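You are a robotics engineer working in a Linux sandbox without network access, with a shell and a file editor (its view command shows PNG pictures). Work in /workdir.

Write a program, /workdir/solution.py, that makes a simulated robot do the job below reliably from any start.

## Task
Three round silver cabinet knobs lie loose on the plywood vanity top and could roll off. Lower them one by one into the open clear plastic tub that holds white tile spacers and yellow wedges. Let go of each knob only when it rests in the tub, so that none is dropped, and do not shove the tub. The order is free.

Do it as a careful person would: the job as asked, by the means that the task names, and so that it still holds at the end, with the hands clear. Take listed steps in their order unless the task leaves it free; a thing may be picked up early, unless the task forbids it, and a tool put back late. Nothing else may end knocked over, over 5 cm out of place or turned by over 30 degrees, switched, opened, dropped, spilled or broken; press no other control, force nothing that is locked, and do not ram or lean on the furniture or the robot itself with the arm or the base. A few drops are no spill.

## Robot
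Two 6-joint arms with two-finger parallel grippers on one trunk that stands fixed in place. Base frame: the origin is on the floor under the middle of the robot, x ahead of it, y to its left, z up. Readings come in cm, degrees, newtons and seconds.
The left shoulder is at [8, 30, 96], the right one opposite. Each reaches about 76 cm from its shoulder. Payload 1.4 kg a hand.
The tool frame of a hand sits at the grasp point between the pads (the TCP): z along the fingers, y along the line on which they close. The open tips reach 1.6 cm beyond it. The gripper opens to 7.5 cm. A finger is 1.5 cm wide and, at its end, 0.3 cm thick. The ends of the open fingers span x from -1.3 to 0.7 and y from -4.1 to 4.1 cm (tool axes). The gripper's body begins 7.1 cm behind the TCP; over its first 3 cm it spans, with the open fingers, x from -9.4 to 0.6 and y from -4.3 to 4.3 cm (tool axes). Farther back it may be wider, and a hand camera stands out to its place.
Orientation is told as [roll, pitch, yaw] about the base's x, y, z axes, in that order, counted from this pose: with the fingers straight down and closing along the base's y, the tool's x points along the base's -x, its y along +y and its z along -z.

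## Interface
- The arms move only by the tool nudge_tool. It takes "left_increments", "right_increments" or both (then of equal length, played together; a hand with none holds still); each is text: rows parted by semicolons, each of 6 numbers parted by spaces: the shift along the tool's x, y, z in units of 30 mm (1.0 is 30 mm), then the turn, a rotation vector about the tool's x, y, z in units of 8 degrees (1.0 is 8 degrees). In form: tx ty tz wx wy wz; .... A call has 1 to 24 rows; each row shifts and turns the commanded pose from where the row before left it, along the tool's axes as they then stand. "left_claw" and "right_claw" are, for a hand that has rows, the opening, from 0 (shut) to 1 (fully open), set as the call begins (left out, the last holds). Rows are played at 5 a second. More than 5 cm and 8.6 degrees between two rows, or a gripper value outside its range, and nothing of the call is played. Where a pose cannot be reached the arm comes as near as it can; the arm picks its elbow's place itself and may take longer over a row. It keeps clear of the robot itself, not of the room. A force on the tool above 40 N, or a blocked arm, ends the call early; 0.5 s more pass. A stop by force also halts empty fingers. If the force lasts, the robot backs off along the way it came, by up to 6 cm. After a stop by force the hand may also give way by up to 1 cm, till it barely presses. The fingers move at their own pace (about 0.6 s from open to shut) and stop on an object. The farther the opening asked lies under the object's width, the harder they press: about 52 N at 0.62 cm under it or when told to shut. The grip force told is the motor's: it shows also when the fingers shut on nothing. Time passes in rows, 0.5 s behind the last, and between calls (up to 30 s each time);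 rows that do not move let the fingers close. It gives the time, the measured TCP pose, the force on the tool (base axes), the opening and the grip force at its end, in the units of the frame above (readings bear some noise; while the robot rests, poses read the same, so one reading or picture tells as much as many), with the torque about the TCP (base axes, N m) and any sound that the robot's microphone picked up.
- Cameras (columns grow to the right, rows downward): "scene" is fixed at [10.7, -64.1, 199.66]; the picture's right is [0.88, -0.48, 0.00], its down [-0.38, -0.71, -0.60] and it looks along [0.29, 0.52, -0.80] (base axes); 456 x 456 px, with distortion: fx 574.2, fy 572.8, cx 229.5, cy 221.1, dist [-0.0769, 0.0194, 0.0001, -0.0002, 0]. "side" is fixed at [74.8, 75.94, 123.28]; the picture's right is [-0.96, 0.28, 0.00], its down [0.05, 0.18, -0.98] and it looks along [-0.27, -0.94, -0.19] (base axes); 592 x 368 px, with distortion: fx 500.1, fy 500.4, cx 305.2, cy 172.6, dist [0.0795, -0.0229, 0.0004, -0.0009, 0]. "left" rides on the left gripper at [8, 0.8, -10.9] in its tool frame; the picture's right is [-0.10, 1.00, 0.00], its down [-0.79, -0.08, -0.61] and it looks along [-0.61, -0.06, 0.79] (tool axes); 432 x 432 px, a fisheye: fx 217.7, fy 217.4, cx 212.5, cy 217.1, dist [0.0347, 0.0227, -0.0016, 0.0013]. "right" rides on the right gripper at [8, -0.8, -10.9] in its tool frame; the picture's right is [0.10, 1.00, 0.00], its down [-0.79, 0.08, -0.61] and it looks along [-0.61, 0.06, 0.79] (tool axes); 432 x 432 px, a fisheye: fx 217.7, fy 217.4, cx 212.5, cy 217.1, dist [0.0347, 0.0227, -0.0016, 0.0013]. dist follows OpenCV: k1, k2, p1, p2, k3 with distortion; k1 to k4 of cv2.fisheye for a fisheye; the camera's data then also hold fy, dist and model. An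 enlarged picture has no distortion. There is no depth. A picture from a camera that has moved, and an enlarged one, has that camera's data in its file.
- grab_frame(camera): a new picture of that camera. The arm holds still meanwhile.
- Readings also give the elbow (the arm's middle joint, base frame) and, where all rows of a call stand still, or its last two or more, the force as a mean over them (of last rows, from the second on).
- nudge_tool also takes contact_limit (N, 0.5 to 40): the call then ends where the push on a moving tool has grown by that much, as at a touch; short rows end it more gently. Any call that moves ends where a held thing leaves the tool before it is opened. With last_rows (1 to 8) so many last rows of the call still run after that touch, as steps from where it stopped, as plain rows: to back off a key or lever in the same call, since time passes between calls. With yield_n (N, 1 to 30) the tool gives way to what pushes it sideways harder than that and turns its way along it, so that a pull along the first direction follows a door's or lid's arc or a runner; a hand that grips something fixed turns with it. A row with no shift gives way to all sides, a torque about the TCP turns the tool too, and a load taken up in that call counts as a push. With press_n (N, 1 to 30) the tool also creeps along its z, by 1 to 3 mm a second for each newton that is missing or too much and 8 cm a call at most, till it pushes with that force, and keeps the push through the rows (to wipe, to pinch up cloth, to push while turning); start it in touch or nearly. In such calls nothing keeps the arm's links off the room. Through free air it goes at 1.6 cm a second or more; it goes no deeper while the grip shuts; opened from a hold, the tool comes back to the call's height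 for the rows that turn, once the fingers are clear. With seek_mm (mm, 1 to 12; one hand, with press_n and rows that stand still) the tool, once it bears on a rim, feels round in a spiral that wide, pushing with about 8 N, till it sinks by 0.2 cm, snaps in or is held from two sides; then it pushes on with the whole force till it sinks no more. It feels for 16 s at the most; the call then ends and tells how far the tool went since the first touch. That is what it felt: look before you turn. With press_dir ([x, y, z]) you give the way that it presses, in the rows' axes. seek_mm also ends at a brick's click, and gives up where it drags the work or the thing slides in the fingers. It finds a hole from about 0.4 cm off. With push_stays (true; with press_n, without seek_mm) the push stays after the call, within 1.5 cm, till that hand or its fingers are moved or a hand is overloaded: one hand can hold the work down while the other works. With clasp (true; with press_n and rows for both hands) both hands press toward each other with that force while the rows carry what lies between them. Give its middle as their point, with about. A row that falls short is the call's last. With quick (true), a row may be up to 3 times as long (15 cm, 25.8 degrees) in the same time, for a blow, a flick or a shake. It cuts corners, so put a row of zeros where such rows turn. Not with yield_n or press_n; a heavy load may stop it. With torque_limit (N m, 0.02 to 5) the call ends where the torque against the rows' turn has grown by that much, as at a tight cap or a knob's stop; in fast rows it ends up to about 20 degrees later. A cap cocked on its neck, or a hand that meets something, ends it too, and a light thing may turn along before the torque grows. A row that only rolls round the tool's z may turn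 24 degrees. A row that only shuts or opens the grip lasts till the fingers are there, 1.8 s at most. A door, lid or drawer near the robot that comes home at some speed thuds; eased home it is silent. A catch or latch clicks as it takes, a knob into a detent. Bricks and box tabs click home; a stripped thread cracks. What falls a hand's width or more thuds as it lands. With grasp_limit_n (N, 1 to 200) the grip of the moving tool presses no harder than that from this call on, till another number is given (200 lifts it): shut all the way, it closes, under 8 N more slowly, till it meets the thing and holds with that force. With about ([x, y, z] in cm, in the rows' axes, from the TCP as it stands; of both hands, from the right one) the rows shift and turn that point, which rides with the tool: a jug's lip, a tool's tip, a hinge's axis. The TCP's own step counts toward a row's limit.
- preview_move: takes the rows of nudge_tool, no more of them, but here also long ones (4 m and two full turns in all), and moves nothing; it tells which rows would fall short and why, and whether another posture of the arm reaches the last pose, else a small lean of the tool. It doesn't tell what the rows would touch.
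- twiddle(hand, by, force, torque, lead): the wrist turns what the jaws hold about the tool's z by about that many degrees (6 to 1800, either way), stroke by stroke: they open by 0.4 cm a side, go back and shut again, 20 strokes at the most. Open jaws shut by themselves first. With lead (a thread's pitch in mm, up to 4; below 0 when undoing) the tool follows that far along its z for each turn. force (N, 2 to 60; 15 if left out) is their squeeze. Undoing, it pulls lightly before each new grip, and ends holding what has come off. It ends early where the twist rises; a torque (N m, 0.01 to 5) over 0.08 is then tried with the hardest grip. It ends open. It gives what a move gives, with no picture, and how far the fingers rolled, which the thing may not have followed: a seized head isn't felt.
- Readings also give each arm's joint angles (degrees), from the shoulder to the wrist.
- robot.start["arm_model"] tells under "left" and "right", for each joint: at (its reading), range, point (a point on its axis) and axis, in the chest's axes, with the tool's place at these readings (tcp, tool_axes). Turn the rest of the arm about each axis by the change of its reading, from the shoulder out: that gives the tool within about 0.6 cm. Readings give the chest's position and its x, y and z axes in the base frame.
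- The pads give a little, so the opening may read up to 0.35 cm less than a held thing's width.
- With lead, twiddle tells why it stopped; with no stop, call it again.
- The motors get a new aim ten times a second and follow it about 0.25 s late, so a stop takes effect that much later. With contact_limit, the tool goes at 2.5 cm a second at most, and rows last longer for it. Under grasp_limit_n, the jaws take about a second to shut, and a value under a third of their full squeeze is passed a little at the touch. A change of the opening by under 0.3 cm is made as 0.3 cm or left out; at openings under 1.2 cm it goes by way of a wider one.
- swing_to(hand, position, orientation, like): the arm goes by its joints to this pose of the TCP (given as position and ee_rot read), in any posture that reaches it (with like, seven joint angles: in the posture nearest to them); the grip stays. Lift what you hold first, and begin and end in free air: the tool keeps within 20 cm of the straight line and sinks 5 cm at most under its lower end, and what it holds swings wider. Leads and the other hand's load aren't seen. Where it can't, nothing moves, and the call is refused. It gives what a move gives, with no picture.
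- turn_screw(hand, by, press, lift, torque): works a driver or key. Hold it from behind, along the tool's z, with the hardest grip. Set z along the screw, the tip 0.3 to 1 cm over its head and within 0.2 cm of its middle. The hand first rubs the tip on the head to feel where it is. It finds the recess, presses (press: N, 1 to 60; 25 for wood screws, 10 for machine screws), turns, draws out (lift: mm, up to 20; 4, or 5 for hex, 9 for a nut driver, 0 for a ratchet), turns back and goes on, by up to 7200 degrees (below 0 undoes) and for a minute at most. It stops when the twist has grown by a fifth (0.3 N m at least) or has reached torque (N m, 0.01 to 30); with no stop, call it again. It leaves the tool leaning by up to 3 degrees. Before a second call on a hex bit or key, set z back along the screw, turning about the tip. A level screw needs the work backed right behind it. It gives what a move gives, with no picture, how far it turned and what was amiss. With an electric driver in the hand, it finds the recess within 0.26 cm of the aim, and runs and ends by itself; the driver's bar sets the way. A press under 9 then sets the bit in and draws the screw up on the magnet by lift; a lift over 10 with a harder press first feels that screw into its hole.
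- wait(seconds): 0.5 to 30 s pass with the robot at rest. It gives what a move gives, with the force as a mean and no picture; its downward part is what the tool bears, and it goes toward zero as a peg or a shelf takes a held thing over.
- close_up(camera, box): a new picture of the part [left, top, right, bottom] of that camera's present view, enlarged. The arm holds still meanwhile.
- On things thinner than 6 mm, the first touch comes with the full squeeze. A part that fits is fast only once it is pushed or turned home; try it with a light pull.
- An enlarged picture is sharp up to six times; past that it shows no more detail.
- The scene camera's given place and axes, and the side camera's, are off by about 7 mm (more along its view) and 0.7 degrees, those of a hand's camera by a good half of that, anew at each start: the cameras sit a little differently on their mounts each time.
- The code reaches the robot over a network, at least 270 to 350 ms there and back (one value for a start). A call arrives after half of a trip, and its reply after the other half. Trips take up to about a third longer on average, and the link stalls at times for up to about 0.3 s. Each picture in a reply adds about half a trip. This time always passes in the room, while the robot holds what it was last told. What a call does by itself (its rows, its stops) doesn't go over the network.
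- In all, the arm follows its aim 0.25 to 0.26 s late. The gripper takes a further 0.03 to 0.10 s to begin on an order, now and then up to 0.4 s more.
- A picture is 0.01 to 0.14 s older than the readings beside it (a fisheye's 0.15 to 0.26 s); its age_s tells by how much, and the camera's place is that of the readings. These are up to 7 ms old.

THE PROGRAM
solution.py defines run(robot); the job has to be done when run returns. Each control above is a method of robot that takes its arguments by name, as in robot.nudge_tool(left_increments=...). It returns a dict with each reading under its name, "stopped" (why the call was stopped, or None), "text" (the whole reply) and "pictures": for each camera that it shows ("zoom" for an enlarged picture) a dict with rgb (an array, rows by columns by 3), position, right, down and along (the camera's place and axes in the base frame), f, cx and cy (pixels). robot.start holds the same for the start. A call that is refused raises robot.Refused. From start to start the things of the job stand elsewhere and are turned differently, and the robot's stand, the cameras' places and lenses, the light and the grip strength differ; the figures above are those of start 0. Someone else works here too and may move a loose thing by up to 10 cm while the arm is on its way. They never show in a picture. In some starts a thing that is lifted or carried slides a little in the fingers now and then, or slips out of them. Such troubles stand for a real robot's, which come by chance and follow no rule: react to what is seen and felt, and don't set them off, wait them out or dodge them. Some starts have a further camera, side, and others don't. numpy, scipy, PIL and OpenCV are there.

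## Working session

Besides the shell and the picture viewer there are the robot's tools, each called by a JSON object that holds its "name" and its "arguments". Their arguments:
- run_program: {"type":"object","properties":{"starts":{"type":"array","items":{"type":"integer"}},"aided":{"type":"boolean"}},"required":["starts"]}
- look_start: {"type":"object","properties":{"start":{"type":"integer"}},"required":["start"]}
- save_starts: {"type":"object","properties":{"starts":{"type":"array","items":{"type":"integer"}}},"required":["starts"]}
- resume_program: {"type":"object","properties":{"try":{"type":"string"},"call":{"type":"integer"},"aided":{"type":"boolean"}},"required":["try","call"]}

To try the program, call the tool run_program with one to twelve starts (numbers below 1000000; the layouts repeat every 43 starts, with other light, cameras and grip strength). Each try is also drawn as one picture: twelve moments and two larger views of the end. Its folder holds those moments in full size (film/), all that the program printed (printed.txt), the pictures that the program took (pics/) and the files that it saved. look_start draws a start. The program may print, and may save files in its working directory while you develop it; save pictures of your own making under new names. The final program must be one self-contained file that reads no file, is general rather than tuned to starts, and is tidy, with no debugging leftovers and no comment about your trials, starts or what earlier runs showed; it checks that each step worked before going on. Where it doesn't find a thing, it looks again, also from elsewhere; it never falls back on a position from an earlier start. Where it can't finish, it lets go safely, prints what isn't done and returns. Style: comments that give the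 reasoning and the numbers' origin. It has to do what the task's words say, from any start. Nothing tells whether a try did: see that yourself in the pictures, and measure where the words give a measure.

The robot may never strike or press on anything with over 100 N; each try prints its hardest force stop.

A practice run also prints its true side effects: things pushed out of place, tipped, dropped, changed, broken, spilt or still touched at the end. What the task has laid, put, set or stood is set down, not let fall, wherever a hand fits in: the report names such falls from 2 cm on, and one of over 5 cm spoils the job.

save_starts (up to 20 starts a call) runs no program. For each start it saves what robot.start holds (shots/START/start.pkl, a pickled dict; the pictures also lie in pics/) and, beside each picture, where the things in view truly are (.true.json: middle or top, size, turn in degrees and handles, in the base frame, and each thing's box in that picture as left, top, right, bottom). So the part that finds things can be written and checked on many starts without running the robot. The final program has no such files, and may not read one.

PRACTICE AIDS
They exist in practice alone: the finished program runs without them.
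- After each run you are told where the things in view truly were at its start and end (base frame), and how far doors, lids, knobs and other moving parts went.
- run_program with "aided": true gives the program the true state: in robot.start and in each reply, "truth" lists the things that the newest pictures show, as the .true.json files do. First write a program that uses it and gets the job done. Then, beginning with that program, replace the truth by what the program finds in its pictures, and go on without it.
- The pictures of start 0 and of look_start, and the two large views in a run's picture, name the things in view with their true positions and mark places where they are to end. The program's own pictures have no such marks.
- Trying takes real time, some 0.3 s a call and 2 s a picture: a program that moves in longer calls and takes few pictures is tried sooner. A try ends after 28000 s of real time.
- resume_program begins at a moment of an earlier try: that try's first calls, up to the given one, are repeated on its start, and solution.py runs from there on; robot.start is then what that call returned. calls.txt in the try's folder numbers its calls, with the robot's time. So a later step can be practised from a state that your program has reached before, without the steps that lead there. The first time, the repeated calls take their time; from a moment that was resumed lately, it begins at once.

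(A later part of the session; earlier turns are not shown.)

```bash
cd /workdir; cat src/c_arm.py src/d_plan.py
```

```text
# ---------------------------------------------------------------------------------------- arms

SOFT_GRIP = 14  # N; if the pads miss the rim, a hard squeeze would shoot the knob away
FIRM_GRIP = 38  # N; the pads' corners alone hold the rim, so a jolt must not move it
SCENE_DOUBT = 3.5  # the scene camera's 7 mm and 0.7 degrees, some 130 cm away, plus the arm's own error
ARM_DOUBT = 1.5  # how far the arm's error changes from one posture to another
JOINT_MARGIN = 4  # degrees kept from the joints' stops
REACH_MARGIN = 0.5  # kept from full stretch, for the corrections that are still to come


class Setback(Exception):
    """A step did not work out; the job goes on from a fresh look."""


class Linkage:
    """An arm's joints in closed form: a turret, three hinges in one plane, a sideways swing and a roll."""

    JOINTS = [0, 1, 3, 4, 5, 6]  # the third of the seven that are told never moves

    def __init__(self, model, chest):
        axis, point = np.array(model["axis"]), np.array(model["point"]) + chest
        hand = Pose(chest + model["tcp"], np.transpose(model["tool_axes"])) @ Pose(TIP, SQUARE)
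        wrist = point[6] + axis[6] * ((point[5] - point[6]) @ axis[6])
        ahead = np.cross(axis[1], UP)
        self.base = point[0]
        self.shoulder = (point[1] - self.base) @ ahead, point[1][2]
        self.lengths = np.linalg.norm(np.diff([point[1], point[3], point[4], wrist], axis=0), axis=1)
        self.wrist = hand.local(wrist)
        self.limits = np.array(model["range"])[self.JOINTS].T + [[JOINT_MARGIN], [-JOINT_MARGIN]]
        swing_sign = -(axis[5] @ ahead) * (hand.axes[:, 0] @ ahead)
        self.signs = np.sign([axis[0] @ UP, 1, 1, 1, swing_sign, axis[6] @ hand.axes[:, 2]])
        self.zero = np.zeros(6)
        self.zero = np.array(model["at"])[self.JOINTS] - self.solve(Pose.stack([hand]))[0][0]

    def solve(self, hands):
        """For each pose: the joint angles, the reach to spare, and points along the forearm and wrist."""
        wrist = hands.place(self.wrist)
        x, y, z = np.moveaxis(hands.axes, -1, 0)
        ahead = unit((wrist - self.base) * [1, 1, 0])
        across = np.cross(UP, ahead)

        def along(pitch):
            return ahead * np.sin(pitch)[:, None] + UP * np.cos(pitch)[:, None]

        upper, fore, last = self.lengths
        pitch = np.arctan2(dot(z, ahead), z[:, 2]) % (2 * np.pi)
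        link = along(pitch)
        hinge = wrist - last * link
        out, up = dot(hinge - self.base, ahead) - self.shoulder[0], hinge[:, 2] - self.shoulder[1]
        span = np.hypot(out, up)
        bend = np.arccos(np.clip((span**2 - upper**2 - fore**2) / (2 * upper * fore), -1, 1))
        lift = np.arctan2(out, up) - np.arctan2(fore * np.sin(bend), upper + fore * np.cos(bend))
        swing_axis = np.cross(across, link)
        swing = np.arcsin(np.clip(dot(z, across), -1, 1))
        roll = np.arctan2(-dot(y, swing_axis), dot(x, swing_axis))
        angles = np.c_[np.arctan2(ahead[:, 1], ahead[:, 0]), lift, bend, pitch - lift - bend, swing, roll]
        points = [hinge - back * along(lift + bend) for back in (0, 4, 8, 12, 16)]
        points += [wrist - 4 * link, wrist - 6 * swing_axis, wrist - 6 * swing_axis - 3 * link]
        return np.degrees(angles) * self.signs + self.zero, upper + fore - span, np.stack(points, axis=1)

    def raised(self, hands, lift):
        """The poses lifted by the shoulder alone. Near full stretch a truly upright path would swing
        three joints by degrees for each centimetre, and their unequal lags make the hand jump."""
        ahead = unit((hands.place(self.wrist) - self.base) * [1, 1, 0])
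        pivot = (self.base + self.shoulder[0] * ahead) * [1, 1, 0] + self.shoulder[1] * UP
        out, up = dot(hands.at - pivot, ahead), hands.at[..., 2] - self.shoulder[1]
        angle = np.arcsin(np.clip((up + lift) / np.hypot(out, up), -1, 1)) - np.arctan2(up, out)
        return Pose(pivot, spun(np.cross(ahead, UP) * angle[..., None])) @ hands.moved(-pivot)

    def within_stretch(self, hands):
        """The poses, leaning by up to 4 degrees more where the arm would else be too short."""
        axes = hands.axes.copy()
        for _ in range(8):
            short = self.solve(Pose(hands.at, axes))[1] < 0.15
            axes[short] = axes[short] @ turned("Y", -0.5)
        return Pose(hands.at, axes)


def hand_balls(opening, held=None):
    """The hand and its load as rows of x, y, z and radius, from the robot's description and pictures."""
    z = np.linspace(0, -8.7, 13)
    near = np.interp(-z, [0, 2.9, 6.1, 8.7], [0, 0.25, 0.9, -0.1])
    far = np.interp(-z, [0, 4.1, 6.6], [-1.12, -4.9, -9.7])
    inner = np.full_like(z, opening / 2)
    outer = inner + np.interp(-z, [0, 2, 6.6], [0.3, 0.57, 2.2])
    edges = ((near, inner), (near, outer), (far, outer))
    fingers = [np.c_[x, side * y, z, 0 * z] for side in (1, -1) for x, y in edges]
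    corners = list(itertools.product([-0.1], [-4.3, 0, 4.3], [-8.7, -9.7, -10.7, -11.7], [0]))
    body = list(itertools.product([-8.7, -5.2, -1.7], [-2.9, 0, 2.9], [-10.2], [1.6]))
    motor = [(-5.1, 0, z, 3) for z in (-12.6, -15.1, -17.6)]
    camera = [(x, 0, -13.7, 0.8) for x in (-0.7, 0.8, 2.3, 3.8, 5.3)] + [(7.7, y, -12.9, 1.6) for y in (-0.8, 0.8)]
    load = [] if held is None else [[*held.place(KNOB_MIDDLE), KNOB_RADIUS]]
    return np.vstack(fingers + [corners, body, motor, camera] + load)


class Camera:
    """One of the robot's cameras, as it stands."""

    def __init__(self, robot, name):
        self.robot, self.name = robot, name
        self.lens = robot.start["pictures"][name]

    def take(self, shot):
        return View(shot())

    def whole_view(self):
        return View(self.lens)

    def look(self):
        return self.take(lambda: self.robot.grab_frame(camera=self.name)["pictures"][self.name])

    def close_up(self, point, radius):
        """An enlarged picture of what lies within the radius of the point."""
        view = self.whole_view()
        half = min(radius * view.scale(point), view.size.min() / 2 - 1)
        middle = np.clip(view.project(point), half, view.size - half)
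        box = [int(edge) for edge in (*(middle - half), *(middle + half))]
        return self.take(lambda: self.robot.close_up(camera=self.name, box=box)["pictures"]["zoom"])


class Arm(Camera):
    """An arm with its hand camera. Its poses are the motors' readings, corrected by what it has seen."""

    def __init__(self, robot, name):
        super().__init__(robot, name)
        self.linkage = Linkage(robot.start["arm_model"][name], np.array(robot.start["chest position"]))
        self.offset, self.twist, self.doubt = np.zeros(3), SQUARE, SCENE_DOUBT
        self.read(robot.start)
        self.command = self.reading
        self.told_mount = self.mount = self.reading.inverse() @ View(self.lens).pose
        self.held = None  # the pose in the hand of the knob that it grips
        # At the gate the hand is drawn back from the vanity; at home it is out of the scene camera's way too.
        self.gate, self.home = self.outstretched(15, 23, 6.5, 5), self.outstretched(60, 24, 6.5, 5)

    def outstretched(self, outwards, length, height, tilt):
        heading = outwards * np.sign(self.linkage.base[1])
        x, y, _ = self.linkage.base + turned("Z", heading) @ [length, 0, 0]
        return Pose([x, y, TOP + height], aimed(heading, tilt))

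    def read(self, reply):
        axes = Rotation.from_euler("xyz", reply[f"{self.name}_ee_rot"], degrees=True).as_matrix() @ DOWN
        self.reading = Pose(reply[f"{self.name}_position"] + axes @ TIP, axes)
        self.width = reply[f"{self.name}_gripper_width"]

    @property
    def hand(self):
        return Pose(self.reading.at + self.offset, self.reading.axes @ self.twist)

    @property
    def lead(self):
        """How far the command runs ahead of the soft joints."""
        return self.command.at - self.reading.at

    def as_read(self, hands):
        return Pose(hands.at - self.offset, hands.axes @ self.twist.T)

    def reaches(self, hands, margin=REACH_MARGIN):
        angles, spare, _ = self.linkage.solve(self.as_read(hands))
        low, high = self.linkage.limits
        off_own_arm = np.linalg.norm((hands.at - self.linkage.base)[:, :2], axis=1) > 19
        return off_own_arm & (spare > margin) & np.all((angles > low) & (angles < high), axis=1)

    def balls(self, hands, shape):
        """Middles and radii of balls that cover the hand, given as its shape, and the forearm."""
        links = self.linkage.solve(self.as_read(hands))[2] + self.offset
        return np.hstack([hands.place(shape[:, :3]), links]), np.r_[shape[:, 3], [4.0] * links.shape[1]]

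    def play(self, rows, **options):
        text = "; ".join(" ".join(f"{value:.5f}" for value in row) for row in rows)
        try:
            reply = self.robot.nudge_tool(**{f"{self.name}_increments": text}, **options)
        except self.robot.Refused as refusal:
            self.command = self.reading
            raise Setback(f"a move of the {self.name} arm was refused: {refusal}") from refusal
        self.read(reply)
        cut_short = reply["stopped"] or ("out of reach" in reply["text"] and "out of reach")
        if cut_short:
            self.command = self.reading
        # A knob is 1.6 cm wide at the least, and the pads give 0.35.
        if self.held is not None and (self.width < 0.9 or "left the tool" in str(cut_short)):
            self.held = None
            raise Setback("a knob slipped out of the fingers")
        if cut_short:
            raise Setback(f"the {self.name} arm stopped: {cut_short}")

    def drive(self, command, step):
        """Lead the command along a line, by a step and 4 degrees a row at most.

        Near full stretch a step swings the elbow so far that the joints' unequal lags would take the
        hand off the line, so there the rows are shorter: 2 degrees of the elbow count as a centimetre."""
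        fine = self.linkage.within_stretch(self.command.line_to(command, step / 8, 4 / 8))
        bends = np.abs(np.diff(self.linkage.solve(fine)[0][:, 2]))
        progress = np.r_[0, np.cumsum(np.maximum(bends / (2 * step), 1 / 8))]
        line = fine[np.unique(np.searchsorted(progress, np.linspace(0, progress[-1], math.ceil(progress[-1]) + 1)))]
        tcp = Pose.stack([self.command, *line[1:]]) @ Pose(-TIP, SQUARE)
        back = np.swapaxes(tcp.axes[:-1], 1, 2)
        shifts = (back @ np.diff(tcp.at, axis=0)[..., None])[..., 0]
        turns = Rotation.from_matrix(back @ tcp.axes[1:]).as_rotvec(degrees=True)
        self.command = line[-1]
        for rows in np.array_split(np.c_[shifts / 3, turns / 8], math.ceil(len(turns) / 24)):
            self.play(rows)

    def move(self, hand, step=1.0):
        """The command keeps its lead: upwards against the sag, and on short ways against friction too."""
        short = np.linalg.norm((hand.at - self.hand.at)[:2]) < 3
        command = self.as_read(hand).moved(short * self.lead * [1, 1, 0])
        self.drive(self.linkage.raised(command, max(self.lead[2], 0)), step)

    def shift(self, change):
        self.drive(self.linkage.raised(self.command.moved(change * [1, 1, 0]), change[2]), 0.5)

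    def settle(self, point, tolerance):
        """The soft joints stop short of the command, so lead it on until the hand is at the point."""
        for _ in range(5):
            error = point - self.hand.at
            # More than 2.5 cm of lead is no longer friction and sag: something is in the way.
            if np.linalg.norm(error) < tolerance or np.linalg.norm(self.lead + 0.8 * error) > 2.5:
                break
            self.shift(0.8 * error)

    def open(self, width):
        self.held = None
        self.play(np.zeros((2, 6)), **{f"{self.name}_claw": min(width / WIDEST, 1.0)})

    def shut(self, force):
        self.play(np.zeros((3, 6)), grasp_limit_n=force, **{f"{self.name}_claw": 0.0})

    def take(self, shot):
        """A picture is up to 0.26 s older than its camera's place, so it counts only once the arm rests."""
        for _ in range(4):
            picture, before = shot(), self.reading
            self.reading = View(picture).pose @ self.told_mount.inverse()
            if np.linalg.norm(self.reading.at - before.at) < 0.15:
                break
        return View(picture, self.hand @ self.mount)

    def whole_view(self):
        return View(self.lens, self.hand @ self.mount)

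    def find_fingers(self):
        """Measure the camera's place against the open fingertips; it is told up to 2 cm wrong."""
        shape = FingerShape(self.close_up(self.hand.place(FingerShape.middle), 5.5))
        fingers = shape.search([self.hand], 1.4, np.arange(0.88, 1.13, 0.02))[0]
        fingers, quality = shape.fit(fingers, (0.15, 0.1, 0.08), shift=1, tilt=0.01, turn=0.01)
        if quality < 0.4:  # 0.6 with all edges in sight, 0.15 by chance
            return False
        self.mount = fingers.inverse() @ shape.view.pose
        return True

    def learn(self, seen, expected=None):
        """Correct the hand's pose by a thing that rests on the vanity, and give the thing's own pose.

        The thing's height tells the hand's. If it stands, its slant tells the hand's slant. If it is
        expected at a place, the difference is put down to the hand, as far as that is in doubt; but
        a much greater one means that the thing has been moved."""
        if stands(seen):
            upright = spun(0.8 * np.cross(seen.axes[:, 2], UP))  # a part of it is the fit's own noise
            seen = seen.turned_about(self.hand.at, upright)
            self.twist = self.reading.axes.T @ upright @ self.hand.axes
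        thing = resting(seen)
        change = UP * (thing.at - seen.at)
        if expected is not None:
            aside = (expected.place(KNOB_MIDDLE) - thing.place(KNOB_MIDDLE)) * [1, 1, 0]
            if np.linalg.norm(aside) < self.doubt + 1:
                aside = limited(aside, self.doubt)
                thing, change, self.doubt = thing.moved(aside), change + aside, 0.0
        self.offset = self.offset + change
        return thing


# ---------------------------------------------------------------------------------------- planning

PICK_OPENING = 4.6  # 0.7 cm to spare on either side of a knob's head
PICK_HOVER = 6.0  # from this high the hand camera sees a knob well, and the fingers clear it by 3.5 cm
PICK_TILT = 40  # about what it takes to reach into the tub, so that the knob lands nearly level
RELEASE_OPENING = 3.8  # no wider, to keep off the tub's walls and the other knobs
RIM_HOVER = 3.0  # a knob crosses the tub's rim so high: the stretched arm sags by up to 1.4 cm
DIP = 3.0  # while it is drawn back, the joints' friction and lag let a hand sink so far below its line
KNOB_SPACING = 3.7  # between knobs in the tub: a head's width and a finger
BERTH = 2.7  # so far from the tub's lip and the box a knob can be lifted with a centimetre to spare
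ROOMY = 2.5  # more clearance than this is worth nothing more
TIGHT = 0.1  # and less than this is no way to go
STROKE = 3.0  # a pushed knob stays on the pad for so long

Plan = namedtuple("Plan", "hand hover score")
Push = namedtuple("Push", "axes way strokes score")


class Room:
    """What the hands have to keep clear of. The cloth and the mask are too low and far back to matter."""

    def __init__(self):
        self.tub = self.box = None
        self.loose = []  # knobs on the vanity
        self.stowed = []  # knobs in the tub, in its frame

    def inside_tub(self, points):
        """How far the points lie within the rim, seen from above."""
        if self.tub is None:
            return np.full(np.shape(points)[:-1], -np.inf)
        return -rounded_rectangle(self.tub.local(points)[..., :2], TUB_HALF, TUB_CORNER)

    def off_tub(self, points):
        return -self.inside_tub(points) - TUB_LIP

    def off_box(self, points):
        return rounded_rectangle(self.box.local(points)[..., :2], BOX_HALF, 0.5)

    def berth(self, point):
        """The shift that takes a point beside the tub or the box to where a hand can go straight up."""
        if self.tub is None or self.inside_tub(point) > 0:
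            return np.zeros(3)
        return way_out(self.off_tub, point, BERTH) + way_out(self.off_box, point, BERTH)

    def around(self, knob):
        """The room as it is taken to be when that knob is fetched.

        A knob that touches a wall leaves the fingers next to no room, and the errors of measurement
        would often leave none. So walls count as at least half a centimetre off the knob."""
        room, middle = copy.copy(self), knob.place(KNOB_WAIST)
        room.loose = [other for other in self.loose if other is not knob]
        wanted = KNOB_WIDTH / 2 + 0.5
        overhang = TUB_LIP - TUB_WALL + TUB_DRAFT * (TUB_HEIGHT - 1)
        room.tub = self.tub.moved(-way_out(self.off_tub, middle, wanted - overhang))
        room.box = self.box.moved(-way_out(self.off_box, middle, wanted))
        return room

    def clearance(self, arm, hands, shape):
        """For each pose, the smallest gap between the arm and anything else."""
        points, radii = arm.balls(hands, shape)
        height = points[..., 2] - TOP
        inside = self.inside_tub(points) - TUB_DRAFT * np.maximum(TUB_HEIGHT - height, 0)
        thickness = np.interp(TUB_HEIGHT - height - radii, [1, 2.5], [TUB_LIP, TUB_WALL])
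        # Down among the spacers the tub is solid.
        off_wall = np.maximum(np.where(height < SPACER_TOP / 2, -np.inf, inside), -inside - thickness)
        gaps = np.where(radii > 0, height, np.inf)  # the fingers are meant to come down to the top
        for aside, top in ((off_wall, TUB_HEIGHT), (self.off_box(points), BOX_HEIGHT)):
            gaps = np.minimum(gaps, np.hypot(np.maximum(aside, 0), np.maximum(height - top, 0)))
        # Brushing a knob does less harm than touching the tub or the box, so 1.2 cm less will do.
        for knob in self.loose + [self.tub @ knob for knob in self.stowed]:
            gaps = np.minimum(gaps, np.linalg.norm(points - knob.place(KNOB_MIDDLE), axis=-1) - KNOB_RADIUS + 1.2)
        return np.min(gaps - radii, axis=1)


def rate_descents(arm, room, hands, lift, shape, aside=0.0):
    """For each pose a hover above it, and the worth of the clearance on the way down; -inf if there is none."""
    hovers = arm.linkage.raised(hands, lift).moved(aside)
    usable = arm.reaches(hands) & arm.reaches(hovers)
    gaps = np.where(usable, ROOMY, -np.inf)
    for share in (0, 0.3, 0.65, 1):
        usable &= gaps > TIGHT
        if usable.any():
            on_the_way = hands[usable].towards(hovers[usable], share)
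            gaps[usable] = np.minimum(gaps[usable], room.clearance(arm, on_the_way, shape))
    # The hand's place is known to about 0.4 cm, so the first 0.7 cm of clearance count double.
    return hovers, np.where(gaps > TIGHT, np.minimum(gaps, 2 * gaps - 0.7), -np.inf)


def endwise(knob, axes=SQUARE):
    """Whether hands with these axes close more along the knob's axis than across it."""
    return np.abs(axes[..., 1] @ knob.axes[:, 2]) > 0.66


def grip_point(knob, axes=SQUARE):
    """Where the pads take a knob: across its rim, or by its two flat ends. Anywhere else it tapers, and slips."""
    return np.where(endwise(knob, axes)[..., None], knob.place(KNOB_WAIST), knob.place(KNOB_RIM))


def grip_pose(knob, axes):
    """The hand with the knob between its pads. The tips go down to the vanity, or 1 cm under the grip.

    Seen from the side a finger ends in a square corner; the knob goes to the middle of its width."""
    point = grip_point(knob, axes)
    depth = np.minimum(point[..., 2:] - TOP, 1.0)
    fingers = axes[..., 2]
    ahead = np.clip(depth / np.tan(2 * np.arccos(-fingers[..., 2:])), -0.3, 0.3)
    return Pose(point - depth * UP - ahead * unit(fingers * [1, 1, 0]), axes)


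def plan_pick(arm, room, knob, axes=None):
    """The best way for the arm to come down on a knob; with these axes, if any are given."""
    straight = bearing(knob.at - arm.linkage.base)
    turn, tilt = combinations(np.arange(-90, 91, 7.5), np.arange(10, 56, 2.5))
    costs = 0.005 * np.abs(turn) + 0.015 * np.abs(tilt - PICK_TILT) if axes is None else 0
    hands = grip_pose(knob, aimed(straight + turn, tilt) if axes is None else axes[None])
    aside = room.berth(knob.place(KNOB_WAIST))
    hovers, gaps = rate_descents(arm, room.around(knob), hands, PICK_HOVER, hand_balls(PICK_OPENING), aside)
    # Closing askew on a lying knob would spin it away.
    across = np.abs(hands.axes[:, :, 1] @ knob.axes[:, 2])
    along = np.abs(np.cross(hands.axes[:, :, 1], UP) @ knob.axes[:, 2])
    scores = gaps - costs - 6 * np.minimum(across, along) ** 2
    best = scores.argmax()
    return Plan(hands[best], hovers[best], scores[best])


def plan_lookout(arm, room, hover, backs):
    """A pose at one of these distances behind the hover, where the doubt in the hand's place can do no harm."""
    back, lift, turn = combinations(backs, [0, 3, 6], [0, -40, 40])
    away = turned("Z", turn) @ unit(hover.axes[:, 2] * [-1, -1, 0])
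    poses = Pose(hover.at + back[:, None] * away + np.outer(lift, UP), np.tile(hover.axes, (len(back), 1, 1)))
    gaps = room.clearance(arm, poses, hand_balls(arm.width, arm.held))
    enough = np.minimum(gaps, max(arm.doubt, ARM_DOUBT) + 0.7)
    return poses[np.argmax(np.where(arm.reaches(poses), enough, -np.inf))]


def plan_push(arm, taker, room, knob):
    """How the arm can slide a knob along the vanity, with the flat of a finger, to where the taker gets it."""
    side = np.sign(taker.linkage.base[1] - arm.linkage.base[1])
    rest = room.around(knob)
    # The front edge is not seen, but the box stands back from it, so its middle marks safe ground.
    nearest = min(knob.at[0] - 1, room.box.at[0] - 2)
    best = Push(None, None, 0, -np.inf)
    for heading in range(-45, 46, 15):
        way = side * turned("Z", heading)[:, 1]
        axes = aimed(heading, np.arange(15, 51, 5))
        gaps = np.full(len(axes), ROOMY)
        for strokes in range(7):
            pushed = knob.moved(strokes * STROKE * way)
            _, here = rate_descents(arm, rest, grip_pose(pushed, axes), PICK_HOVER, hand_balls(PICK_OPENING + 1))
            gaps = np.minimum(gaps, here)
            if pushed.at[0] < nearest or gaps.max() < best.score or np.isinf(gaps.max()):
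                break
            # The knob may stop a centimetre short.
            score = min(gaps.max(), plan_pick(taker, rest, pushed.moved(-way)).score) - 0.1 * strokes
            if strokes and score > best.score:
                best = Push(axes[gaps.argmax()], way, strokes, score)
    return best


def support_height(spots):
    """How high a knob first touches at spots in the tub's frame: on the highest point under its head."""
    under = turned("Z", np.arange(0, 360, 30)) @ [KNOB_WIDTH / 2, 0, 0]
    return fill_height(spots[..., None, :] + under).max(axis=-1)


def unsteadiness(spots):
    """How much a knob would upset the loose wedges, as a cost in cm of clearance.

    Neighbours slope opposite ways, so the steps between them grow towards the ends. A knob stands
    flat on a thick end, if it keeps off the edge. Over a thin end it pries the neighbours apart."""
    wedges = Pose.stack(wedge_poses())
    nearest = wedges[np.abs(spots[:, 1:2] - wedges.at[:, 1]).argmin(axis=1)]
    along, across, _ = np.einsum("ni,nij->jn", spots - nearest.at, nearest.axes)
    return np.maximum(-0.3 * along, 0) + 0.1 * along**2 * (np.abs(across) > 0.5)


# Spots on the wedges where a knob may be set down, in the tub's frame.
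SPOTS = np.stack(combinations(np.arange(-3.75, 3.8, 0.75), np.arange(-4.8, 4.9, 0.8), [0.0]), axis=-1)
SPOTS[:, 2] = support_height(SPOTS)


def plan_drops(arm, room, held, spots):
    """For each of the spots, the best way to set down a knob that is held so."""
    turn, tilt = combinations(np.arange(-50, 51, 10), np.arange(25, 68, 1.5))
    axes = aimed(bearing(room.tub.at - arm.linkage.base) + turn, tilt)
    knobs = Pose(np.zeros((len(axes), 3)), axes) @ held
    undersides = np.c_[knobs.place(KNOB_MIDDLE)[:, :2], lowest_point(knobs)]
    places = room.tub.place(spots)[:, None] - undersides
    hands = Pose(places.reshape(-1, 3), np.tile(axes, (len(spots), 1, 1)))
    lift = np.repeat(TUB_HEIGHT + RIM_HOVER - spots[:, 2], len(axes))
    hovers, gaps = rate_descents(arm, room, hands, lift, hand_balls(RELEASE_OPENING, held))
    # A knob that lands on an edge sinks flat when it is let go: the less of that, the better.
    slant = np.abs(np.degrees(np.arccos(np.clip(knobs.axes[:, 2, 2, None], -1, 1))) - KNOB_SLANTS).min(axis=1)
    # The last 1.5 cm of the arm's reach are the least steady.
    gaps -= 0.2 * np.clip(1.5 - arm.linkage.solve(arm.as_read(hands))[1], 0, 1)
    scores = gaps.reshape(len(spots), -1) - 0.003 * np.abs(turn) - 0.015 * slant - unsteadiness(spots)[:, None]
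    for knob in room.stowed:
        scores -= crowding(spots, knob.place(KNOB_MIDDLE))[:, None]
    best = np.arange(len(spots)) * len(axes) + scores.argmax(axis=1)
    return Plan(hands[best], hovers[best], scores.max(axis=1))


def crowding(one, other):
    return 1.5 * np.maximum(KNOB_SPACING - np.linalg.norm((one - other)[..., :2], axis=-1), 0)


def allot(ratings):
    """One of the SPOTS for each knob, given how each rates them, such that the worst off does best."""
    choices = combinations(*[np.argsort(-rating)[:60] for rating in ratings])
    scores = np.array([np.maximum(rating[spots], -9) for rating, spots in zip(ratings, choices)])
    worth = scores.min(axis=0) + 0.3 * scores.mean(axis=0)
    for one, other in itertools.combinations(choices, 2):
        worth -= crowding(SPOTS[one], SPOTS[other])
    return [spots[worth.argmax()] for spots in choices]


def plan_route(arm, room, goal):
    """Straight legs from the hand to the goal, by way of the gate or of poses above and behind the two."""
    start, shape = arm.hand, hand_balls(arm.width, arm.held)
    ends = Pose.stack([start, goal])
    lift, back, side, end = combinations([0, 2, 5, 9, 15], [0, 5, 10, 16, 22], [-6, 0, 6], [0, 1])
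    outward = unit((ends.at - arm.linkage.base) * [1, 1, 0])[end]
    lift = lift + ends.at[:, 2].max() - ends.at[end, 2]
    shifts = np.outer(lift, UP) - back[:, None] * outward + side[:, None] * np.cross(UP, outward)
    behind = Pose.stack([arm.gate, *ends[end].moved(shifts)])
    # Lifting by the shoulder alone takes no more reach than the end itself, however little that has to spare.
    lift, end = combinations([3, 6, 9, 12, 16, 22], [0, 1])
    above = arm.linkage.raised(ends[end], lift)
    vias = Pose.stack([*behind[arm.reaches(behind)], *above[arm.reaches(above, -1)]])
    usable = room.clearance(arm, vias, shape) > 1
    if arm.held is not None:  # a knob is not carried out over the floor
        usable &= vias.at[:, 0] > ends.at[:, 0].min() - 1
    nodes = Pose.stack([start, goal, *vias[usable]])
    wanted = 1.5 + max(arm.doubt, ARM_DOUBT)
    least = min(0.3, room.clearance(arm, ends, shape).min() - 0.1)
    spare = min(0.0, arm.linkage.solve(arm.as_read(ends))[1].min()) - 0.2

    def surcharge(one, other):
        leg = nodes[one].line_to(nodes[other], 1.0, 4)
        gaps = room.clearance(arm, leg, shape)
        if gaps.min() < least or not arm.reaches(leg, spare)[1:].all():
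            return np.inf
        stretch = np.linalg.norm((leg.at - arm.linkage.base)[:, :2], axis=1)
        sunk = leg.moved(-np.outer(np.clip(stretch[0] - stretch, 0, DIP), UP))
        return 2 * np.sum(np.maximum(wanted - np.minimum(gaps, room.clearance(arm, sunk, shape)), 0) ** 2)

    # Legs are costed by length and turn first, and for clearance only once the best route uses them.
    costs = 3 + np.linalg.norm(nodes.at[:, None] - nodes.at, axis=-1) + 0.1 * nodes[:, None].angle_to(nodes)
    checked = set()
    while True:
        totals, following = dijkstra(costs, indices=1, return_predecessors=True)
        if not np.isfinite(totals[0]):
            raise Setback(f"the {arm.name} arm has no clear way")
        route = [0]
        while route[-1] != 1:
            route.append(following[route[-1]])
        fresh = set(zip(route, route[1:])) - checked
        if not fresh:
            return nodes[route[1:]]
        for one, other in fresh:
            costs[other, one] += surcharge(one, other)
        checked |= fresh
```

```bash
cd /workdir; cat src/e_job.py
```

```text
# ---------------------------------------------------------------------------------------- the job

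KNOB_MATCH = 0.3  # a knob scores 0.4 to 0.65, the edges of other things up to 0.25
TUB_MATCH = 0.3  # 0.5 to 0.75 with all wedges in place; under 0.25 the fit may be a centimetre off
CREEP = 0.16  # three times the hand's scatter fore and aft; a touch of under 1 N slides it so far ahead
STALL = 1.6  # friction alone holds the hand up to 1 cm above its command
ROUNDS = 18  # three knobs, a push for each, and room for setbacks


def apart(one, other):
    return np.linalg.norm((one.place(KNOB_MIDDLE) - other.place(KNOB_MIDDLE))[:2])


def count_near(knob, others, distance):
    return sum(apart(knob, other) < distance for other in others)


def on_pads(knob, slack=0.0):
    """Whether a knob, given in the hand's frame, lies where the pads take it, or within the slack of that.

    A standing knob's rim is only 0.4 cm up, where the pads' corners are 0.5 cm wide."""
    x, y, z = grip_point(knob)
    return x < slack - 0.13 and z < slack + 0.03 and x > z - 1.0 and abs(y) < 0.45


def right_width(knob, width):
    """Closed on that knob, the fingers read up to 0.35 cm too little; on its taper, still less."""
    return (KNOB_PROFILE[-1, 1] if endwise(knob) else KNOB_WIDTH) - 0.45 < width < KNOB_WIDTH + 0.25


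class Job:
    def __init__(self, robot):
        self.scene = Camera(robot, "scene")
        self.arms = [Arm(robot, name) for name in ("left", "right")]
        self.room = Room()
        self.hidden = []  # the loose knobs that only a hand camera has seen
        self.visits = []  # the knobs that an arm has gone for, where they stood then
        self.misses = []  # those of them that it did not find there

    @property
    def missing(self):
        return max(KNOB_COUNT - len(self.room.stowed) - len(self.room.loose), 0)

    def run(self):
        for _ in range(ROUNDS):
            try:
                if self.room.box is None:
                    self.park()
                self.survey()
                arm, knob, push = self.choose()
                if arm is None:
                    break
                self.visits.append(copy.copy(knob))
                if push:
                    self.push(arm, knob, push)
                else:
                    self.pick(arm, knob)
                    self.stow(arm)
            except Setback as setback:
                print(f"Setback: {setback}.")
            finally:
                for arm in self.arms:
                    self.withdraw(arm)
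        self.report()

    def report(self):
        print(f"{len(self.room.stowed)} of {KNOB_COUNT} knobs were set down in the tub.")
        for knob in self.room.loose:
            print(f"Not done: a knob is still on the vanity, at x {knob.at[0]:.0f}, y {knob.at[1]:.0f}.")
        if self.room.tub is None:
            print("Not done: the tub was not found.")
        elif self.missing:
            print("Not done: a knob is neither set down nor on the vanity. If it slipped, it may lie in the tub.")

    # Moving

    def park(self):
        for arm in self.arms:
            measured = arm.find_fingers()
            # The hands start just in front of the vanity's edge and below it, so they rise first.
            for via in (arm.hand.moved(UP * (arm.gate.at - arm.hand.at)), arm.gate, arm.home):
                arm.move(via, step=3)
            if not measured:
                arm.find_fingers()
            note("mount", arm.name, measured, arm.mount.at - arm.told_mount.at)

    def travel(self, arm, goal):
        for via in plan_route(arm, self.room, goal):
            note("via", arm.name, via)
            arm.doubt = max(arm.doubt, min(ARM_DOUBT, arm.doubt + 0.1 * np.linalg.norm(via.at - arm.hand.at)))
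            arm.move(via, step=3 if arm.held is None else 2)
            arm.settle(via.at, 0.8)

    def rise(self, arm, height):
        """Up, and away from a wall next to them, until the fingers and their load are so high over the vanity."""
        bottom = arm.hand.at[2] if arm.held is None else min(arm.hand.at[2], lowest_point(arm.hand @ arm.held))
        if bottom < TOP + height - 0.5:
            goal = arm.linkage.raised(arm.hand, TOP + height - bottom).moved(self.room.berth(arm.hand.at))
            arm.move(goal)
            arm.settle(goal.at, 0.8)

    def get_clear(self, arm):
        in_tub = self.room.inside_tub(arm.hand.at) > -2.5 and arm.hand.at[2] > TOP + 1
        self.rise(arm, TUB_HEIGHT + RIM_HOVER if in_tub else PICK_HOVER)

    def withdraw(self, arm):
        for _ in range(3):
            try:
                if self.room.box is not None and np.linalg.norm(arm.hand.at - arm.home.at) > 6:
                    self.get_clear(arm)
                    self.travel(arm, arm.home)
                return
            except Setback as setback:
                print(f"Setback: {setback}.")

    # Finding things from afar

    def survey(self):
        """Find the box, the tub and the loose knobs; with the hand cameras what the scene camera lacks."""
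        view = self.scene.look()
        rough, _ = find_box(view)
        box, quality = find_box(self.scene.close_up(rough.at + BOX_HEIGHT * UP, 14))
        if self.room.box is None or quality > 0.5:  # 0.7 to 0.9 with the whole lid in sight
            self.room.box = box
        note("box", box, quality)
        self.find_tub(self.scene, view)
        earlier, self.room.loose = self.room.loose, []
        self.find_knobs(self.scene, view)
        # A knob that the scene camera doesn't show stays on the list until a hand finds it gone.
        self.hidden = [knob for knob in earlier if not count_near(knob, self.room.loose, 4.5)][: self.missing]
        self.room.loose += self.hidden
        for outwards, arm in itertools.product((-25, 10), self.arms):
            if self.room.tub is not None and not self.missing:
                return
            self.look_around(arm, outwards)

    def look_around(self, arm, outwards):
        """From high above the front edge, with the fingers out of its way, a hand camera sees all the top."""
        try:
            self.travel(arm, arm.outstretched(outwards, 36, 27, 46))
            view = arm.look()
            if self.room.tub is None:
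                self.find_tub(arm, view)
            self.hidden += self.find_knobs(arm, view)
        except Setback as setback:
            print(f"Setback: {setback}.")
        self.withdraw(arm)

    def find_tub(self, camera, view):
        known = self.room.tub
        guesses = guess_tub(view, known)
        if not guesses:
            return False
        near = camera.close_up(guesses[0].place(TubShape.middle), 11)
        tub, quality = match_tub(near, guesses, self.room.stowed, tilt=0.7)
        tub = on_vanity(near, tub, TubShape.middle)
        note("tub", camera.name, tub, quality)
        # Knobs shift and hide the wedges, so the first sight holds unless the tub has clearly been moved.
        if known is None or not tub_stayed(view, known) or (quality > 0.4 and tub.angle_to(known) > 12):
            self.room.tub = tub
        return True

    def find_knobs(self, camera, view):
        """Check knob-like blobs in close-ups until no knob is missing; gives the new ones."""
        found = []
        guesses = [guess for guess in knob_candidates(view) if self.room.inside_tub(guess.at) < 0]
        for rank, guess in enumerate(guesses):
            # Even with all knobs in the tub, the likeliest blob is checked.
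            if rank and not self.missing:
                break
            # A knob that has rolled up to the tub mirrors it and merges with it, so it ranks and scores lower.
            beside_tub = self.room.off_tub(guess.at) < BERTH
            if rank >= 10 and not beside_tub:
                continue
            near = camera.close_up(guess.place(KNOB_MIDDLE), 7)
            if camera is self.scene:
                knob, quality = match_knob(near, attitudes(guess), 1.2)
                knob = on_vanity(near, knob, KNOB_MIDDLE)
            else:  # the hand's slant is in doubt, so the knob's size tells the range better
                knob, quality = match_knob(near, attitudes(guess), 1.2, (0.88, 1.0, 1.12))
                knob = resting(knob)
            note("candidate", camera.name, knob, quality)
            matches = quality > KNOB_MATCH + (-0.03 if beside_tub else 0.03)
            known = count_near(knob, self.room.loose, 2.5 if camera is self.scene else 5)
            refuted = count_near(knob, self.misses, 1.5) >= 2
            if matches and not known and not refuted and self.room.inside_tub(knob.place(KNOB_WAIST)) < 0:
                self.room.loose.append(knob)
                found.append(knob)
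        return found

    # Deciding

    def ways(self):
        """For each loose knob: the arms and pushes that may serve, with their ratings of the spots."""
        model = Pose.standing(0, 0)
        held = grip_pose(model, aimed(0, PICK_TILT)).inverse() @ model
        drops = {arm: plan_drops(arm, self.room, held, SPOTS).score for arm in self.arms}

        def rating(score, taker):
            # Near a knob the hand knows the box and the tub only through the scene camera: 0.4 cm less well.
            return np.minimum(score - 0.4, drops[taker]) + 0.1 * (score - ROOMY)

        for knob in self.room.loose:
            ways = [(arm, None, rating(plan_pick(arm, self.room, knob).score, arm)) for arm in self.arms]
            if max(way[2].max() for way in ways) < 0.6:
                for arm, taker in itertools.permutations(self.arms):
                    push = plan_push(arm, taker, self.room, knob)
                    ways.append((arm, push, rating(push.score, taker) - 0.2))
            note("ways", knob, [(way[0].name, way[1] and way[1].strokes, round(float(way[2].max()), 2)) for way in ways])
            if any(np.isfinite(way[2].max()) for way in ways):
                yield knob, ways

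    def choose(self):
        """The next arm and knob, and the push if that knob first has to be brought into reach."""
        tasks = list(self.ways()) if self.room.tub is not None and self.room.loose else []
        if not tasks:
            return None, None, None
        tasks = tasks[:KNOB_COUNT]
        spots = allot([np.max([way[2] for way in ways], axis=0) for _, ways in tasks])
        choices = []
        for (knob, ways), spot in zip(tasks, spots):
            arm, push, _ = max(ways, key=lambda way: (way[2][spot], way[2].max()))
            # A knob that gave trouble waits, and far spots come first, so that no hand reaches over a knob.
            tries = count_near(knob, self.visits, 2)
            reach = np.linalg.norm(self.room.tub.place(SPOTS[spot]) - arm.linkage.base)
            note("task", knob, arm.name, push and push.strokes, SPOTS[spot], tries, reach)
            choices.append(((-tries, push is not None, reach), (arm, knob, push)))
        return max(choices, key=lambda choice: choice[0])[1]

    # Taking a knob

    def match_near(self, arm, knob, reach):
        view = arm.close_up(knob.place(KNOB_MIDDLE), 2.2 + reach)
        seen, quality = match_knob(view, [knob], reach, 1 + np.linspace(-0.12, 0.12, 5))
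        if quality < KNOB_MATCH + 0.05:
            # It may have rolled or toppled. Among so many guesses, chance matches score a little higher.
            other, score = match_knob(view, attitudes(knob), reach, (0.92, 1.0, 1.08))
            note("other", other, score, quality)
            seen, quality = max((seen, quality), (other, score - 0.05), key=by_score)
        note("sight", arm.name, seen, quality, arm.hand)
        if quality < KNOB_MATCH:
            self.miss(arm, knob)
        return seen

    def miss(self, arm, knob):
        arm.doubt = SCENE_DOUBT  # the hand may as well be out of place as the knob
        self.room.loose.remove(knob)
        self.misses.append(self.visits[-1])
        raise Setback("the knob is not where it was")

    def sight_knob(self, arm, knob, reach):
        """Look at a knob on the vanity, and correct its pose and the hand's height and slant."""
        seen = self.match_near(arm, knob, reach)
        if self.room.inside_tub(seen.place(KNOB_WAIST)) > 1 + arm.doubt:  # it shows through the wall
            self.miss(arm, knob)
        found = arm.learn(seen)
        knob.at, knob.axes = found.at, found.axes

    def align_with_scene(self, arm, knob):
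        """Find the hand's error by a knob that the scene camera has placed, or by the tub if that is near."""
        by_tub = self.room.off_tub(knob.at) < BERTH + 1 and self.sight_tub(arm)
        if knob in self.hidden:
            return
        seen = self.match_near(arm, knob, arm.doubt + 2 * by_tub + 1)
        nearest = min(self.room.loose, key=lambda other: apart(other, seen))
        if by_tub:
            # Seen flat through the wall, the wedges' range is a centimetre in doubt: the smaller gap holds.
            if self.room.off_tub(seen.place(KNOB_WAIST)) < self.room.off_tub(nearest.place(KNOB_WAIST)):
                return
            arm.doubt = ARM_DOUBT
        if apart(nearest, seen) > 2 and count_near(knob, self.visits, 1) == 1:
            # So great an error may as well be a knob that has been moved since.
            if match_knob(self.scene.close_up(nearest.place(KNOB_MIDDLE), 7), [nearest], 0.5)[1] < KNOB_MATCH:
                raise Setback("the knob may have been moved")
        arm.learn(seen, nearest)
        note("learnt", arm.offset, np.degrees(Rotation.from_matrix(arm.twist).as_rotvec()))
        for other in self.arms:
            if other.doubt == SCENE_DOUBT:
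                other.offset, other.doubt = arm.offset * [1, 1, 0], 2.5

    def plan_pick(self, arm, knob, axes):
        plan = plan_pick(arm, self.room, knob, axes)
        note("pick", arm.name, plan.hand, plan.score)
        if not np.isfinite(plan.score):
            raise Setback("the knob is out of this arm's reach after all")
        return plan

    def approach(self, arm, knob, axes=None):
        """Bring the open fingers down on either side of the knob."""
        arm.open(PICK_OPENING)
        hover = self.plan_pick(arm, knob, axes).hover
        lookout = plan_lookout(arm, self.room, hover, (0, 3, 6, 9))
        if not np.allclose(lookout.at, hover.at):
            self.travel(arm, lookout)
            self.align_with_scene(arm, knob)
        for attempt in range(3):
            plan = self.plan_pick(arm, knob, axes)
            if attempt and np.linalg.norm(plan.hover.at - arm.hand.at) < 3 and plan.hover.angle_to(arm.hand) < 10:
                break
            self.travel(arm, plan.hover)
            if attempt == 0:
                self.align_with_scene(arm, knob)
            self.sight_knob(arm, knob, arm.doubt + 2.5)
        # At half the height the tips are still above the knob, and its place is seen to a millimetre.
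        self.hover_over(arm, knob, grip_pose(knob, plan.hand.axes).towards(plan.hover, 0.5))
        self.straddle(arm, knob, plan.hand.axes)

    def hover_over(self, arm, knob, goal):
        arm.move(goal)
        arm.settle(np.r_[goal.at[:2], arm.hand.at[2]], 0.25)
        self.sight_knob(arm, knob, 1.2)

    def straddle(self, arm, knob, axes):
        """Set the fingertips down beside the knob. They don't slide on the vanity, so they aim from above it."""
        for _ in range(4):
            self.hover_over(arm, knob, arm.linkage.raised(grip_pose(knob, axes), 1.2))
            goal = grip_pose(knob, axes)
            arm.move(goal)
            arm.settle(goal.at, 0.22)
            self.sight_knob(arm, knob, 1.0)
            note("rim", grip_point(arm.hand.inverse() @ knob), arm.hand.at - grip_pose(knob, axes).at, arm.lead)
            if on_pads(arm.hand.inverse() @ knob):
                return
        raise Setback("the fingers did not get round the knob")

    def push(self, arm, knob, push):
        self.approach(arm, knob, push.axes)
        for stroke in range(push.strokes):
            if stroke:
                self.straddle(arm, knob, push.axes)
            arm.settle(arm.hand.at + 0.25 * UP, 0.15)  # or the fingertips would stick on the vanity
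            touch = arm.hand.at + (PICK_OPENING - KNOB_WIDTH) / 2 * push.way
            goal = touch + STROKE * push.way
            arm.shift(goal - arm.hand.at)
            arm.settle(goal, 0.5)
            knob.at = knob.at + max((arm.hand.at - touch) @ push.way, 0) * push.way
            self.sight_knob(arm, knob, 1.8)
        arm.move(grip_pose(knob, push.axes))

    def sight_held(self, arm):
        """Measure how the knob sits in the fingers; it may have slid, swung square to the pads, or rolled."""
        knob, closing = arm.hand @ arm.held, arm.hand.axes[:, 1]
        likely = [np.zeros(3)]
        if endwise(arm.held):
            likely.append(np.cross(knob.axes[:, 2], closing) * np.sign(knob.axes[:, 2] @ closing))
        # Its rings look alike, so a roll (by 0.3 radians here) is believed only where nothing else matches.
        rolls = [0.3 * side * axis for axis in (closing, np.cross(closing, UP)) for side in (1, -1)]
        view = arm.close_up(knob.place(KNOB_MIDDLE), 3.2)
        for turns in (likely, rolls):
            guesses = [knob.turned_about(grip_point(knob, arm.hand.axes), spun(turn)) for turn in turns]
            seen, quality = match_knob(view, guesses, 0.8, (0.95, 1.0, 1.05))
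            held = arm.hand.inverse() @ seen
            note("held", grip_point(held), np.degrees(np.arccos(seen.axes[:, 2] @ knob.axes[:, 2])), quality, arm.width)
            # The fingers hide part of the outline, so less of a match will do if it lies midway between them.
            if quality > 0.8 * KNOB_MATCH and abs(grip_point(held)[1]) < 0.3:
                arm.held = held
                return

    def pick(self, arm, knob):
        self.approach(arm, knob)
        arm.shut(SOFT_GRIP)
        note("shut", arm.width)
        # The pads give 0.05 cm more under the firm grip. More than that, and a low rim is creeping off them.
        least = arm.width - 0.09 if stands(knob) else 0

        def holds(held):
            return arm.width > least and right_width(held, arm.width)

        if holds(arm.hand.inverse() @ knob):
            arm.shut(FIRM_GRIP)
            note("shut", arm.width)
        if not holds(arm.hand.inverse() @ knob):
            arm.open(PICK_OPENING)
            raise Setback("the fingers did not close squarely on the knob")
        arm.held = arm.hand.inverse() @ knob
        self.room.loose.remove(knob)
        self.rise(arm, 2)
        self.sight_held(arm)
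        if not holds(arm.held) or not on_pads(arm.held, 0.15):
            self.set_back(arm)
            raise Setback("the grip was too poor to carry the knob")

    # Setting it down

    def descend(self, arm, floor):
        """Lower the held knob until it bears on something, and tell its height over the floor then.

        The force readings are too coarse to feel a touch, and the stretched arm wavers up and down by
        half a centimetre. But fore and aft it is steady, until a touch bends the soft wrist."""
        ahead = unit(arm.hand.axes[:, 2] * [1, 1, 0])
        leads = []
        while True:
            gap = lowest_point(arm.hand @ arm.held) - floor
            leads.append(arm.lead @ ahead)
            creep = np.median(leads) - leads[-1]
            note("lower", arm.hand.at, arm.lead, gap, creep)
            if gap < -2:  # deeper than the spacers give
                return np.inf
            # Where no touch is expected yet, it takes a clearer sign.
            if creep > CREEP * np.interp(gap, [0.2, 0.6], [1, 1.6]) or arm.lead[2] < -STALL:
                return gap
            arm.shift(-np.clip(gap / 3, 0.2, 1.0) * UP)

    def set_back(self, arm):
        """Put the held knob down on the vanity, straight below."""
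        self.descend(arm, TOP)
        arm.open(PICK_OPENING)

    def sight_tub(self, arm):
        """Correct the hand's pose by the wedges, if they are seen well enough where they are expected."""
        slant = 1.5 + arm.doubt  # the hand's slant is off by about a degree more for each cm of doubt
        seen, quality = match_tub(arm.look(), [self.room.tub], self.room.stowed, slant)
        note("tub sight", seen, quality, self.room.tub, arm.hand, arm.doubt)
        reach = arm.doubt + 0.9  # the last sight may have been that much off too
        likely = np.linalg.norm(seen.at - self.room.tub.at) < reach and seen.angle_to(resting(seen)) < 2.5 * slant
        if quality < TUB_MATCH or not likely:
            return False
        arm.doubt = reach
        self.room.tub = arm.learn(seen, self.room.tub)
        note("learnt", arm.offset, np.degrees(Rotation.from_matrix(arm.twist).as_rotvec()))
        return True

    def choose_spot(self, arm, barred):
        rating = plan_drops(arm, self.room, arm.held, SPOTS).score
        for spot in barred:
            rating = rating - 0.5 * crowding(SPOTS, spot)
        others = [np.max([way[2] for way in ways], axis=0) for _, ways in self.ways()]
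        if others:  # a knob that is set down near the arm would be in the way of the later ones
            reach = np.linalg.norm(self.room.tub.place(SPOTS) - arm.linkage.base, axis=1)
            rating = rating + 0.03 * (reach - reach.mean())
        if not np.isfinite(rating.max()):
            raise Setback("no spot in the tub is in reach")
        return SPOTS[allot([rating] + others[: KNOB_COUNT - 1])[0]]

    def plan_drop(self, arm, spot):
        """The best way to set the held knob down at the spot or next to it, and the height of its support."""
        near = SPOTS[np.linalg.norm((SPOTS - spot)[:, :2], axis=1) < 1.1]
        plans = plan_drops(arm, self.room, arm.held, near)
        best = np.argmax(plans.score - 0.8 * np.linalg.norm(near - spot, axis=1))
        note("drop", near[best], plans.hand[best], plans.hover[best], plans.score[best])
        if not np.isfinite(plans.score[best]):
            raise Setback("the spot in the tub is out of reach after all")
        return plans.hand[best], plans.hover[best], TOP + near[best][2]

    def look_into_tub(self, arm, spot):
        """Right above the tub the camera looks past the wedges, so the hand first looks from short of it."""
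        _, hover, _ = self.plan_drop(arm, spot)
        self.travel(arm, plan_lookout(arm, self.room, hover, (8, 6, 4, 0)))
        self.sight_held(arm)
        return self.sight_tub(arm)

    def lower_into_tub(self, arm, spot, tolerance):
        for attempt in range(3):
            goal, hover, floor = self.plan_drop(arm, spot)
            if attempt and np.linalg.norm(hover.at - arm.hand.at) < 1.5 and hover.angle_to(arm.hand) < 12:
                break
            self.travel(arm, hover)
            self.sight_tub(arm)
        for share in (0.9, 0.6, 0.35):
            via = goal.towards(hover, share)
            arm.move(via, step=0.7)
            arm.settle(np.r_[via.at[:2], arm.hand.at[2]], 0.25)
            if share < 0.9:
                self.sight_tub(arm)
        self.sight_held(arm)
        if self.descend(arm, floor) > tolerance:
            raise Setback("the knob did not come to rest on the wedges")

    def stow(self, arm):
        origin, barred = arm.linkage.raised(arm.hand, 3), []
        # The touch comes within 0.4 cm of the expected height, unless the wedges have been shifted.
        for tolerance in (0.4, 0.55, 0.7, 0.85):
            try:
                barred.append(self.choose_spot(arm, barred))
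                if self.look_into_tub(arm, barred[-1]):
                    barred[-1] = self.choose_spot(arm, barred[:-1])  # the hand's error is known better now
                elif len(barred) == 1 and not tub_stayed(self.scene.look(), self.room.tub):
                    raise Setback("the tub is not seen where it was")
                self.lower_into_tub(arm, barred[-1], tolerance)
                break
            except Setback as setback:
                if arm.held is None:
                    raise
                print(f"Setback: {setback}.")
            # Back where the knob came from, the arm is out of the cameras' way.
            self.get_clear(arm)
            self.travel(arm, origin)
            tub = self.room.tub
            if not self.find_tub(self.scene, self.scene.look()):
                self.find_tub(arm, arm.look())
            if self.room.tub is not tub:
                barred = []
        else:
            self.set_back(arm)
            raise Setback("the knob had to be set back on the vanity")
        knob = arm.hand @ arm.held
        arm.open(RELEASE_OPENING)
        self.room.stowed.append(self.room.tub.inverse() @ knob)
        self.get_clear(arm)
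        self.sight_stowed(arm, knob)
        note("look", self.scene.close_up(self.room.tub.at, 11) and 0)

    def sight_stowed(self, arm, knob):
        """See where the knob just released has settled, so that the next ones keep off it."""
        level = UP * (lowest_point(knob) - TOP)
        guesses = [guess.moved(level) for guess in attitudes(knob)]
        seen, quality = match_knob(arm.close_up(knob.place(KNOB_MIDDLE), 4), guesses, 1.2, (0.95, 1.0, 1.05))
        note("stowed", knob, seen, quality)
        if quality > KNOB_MATCH and apart(seen, knob) < 2.5:
            self.room.stowed[-1] = self.room.tub.inverse() @ seen


def run(robot):
    Job(robot).run()
```

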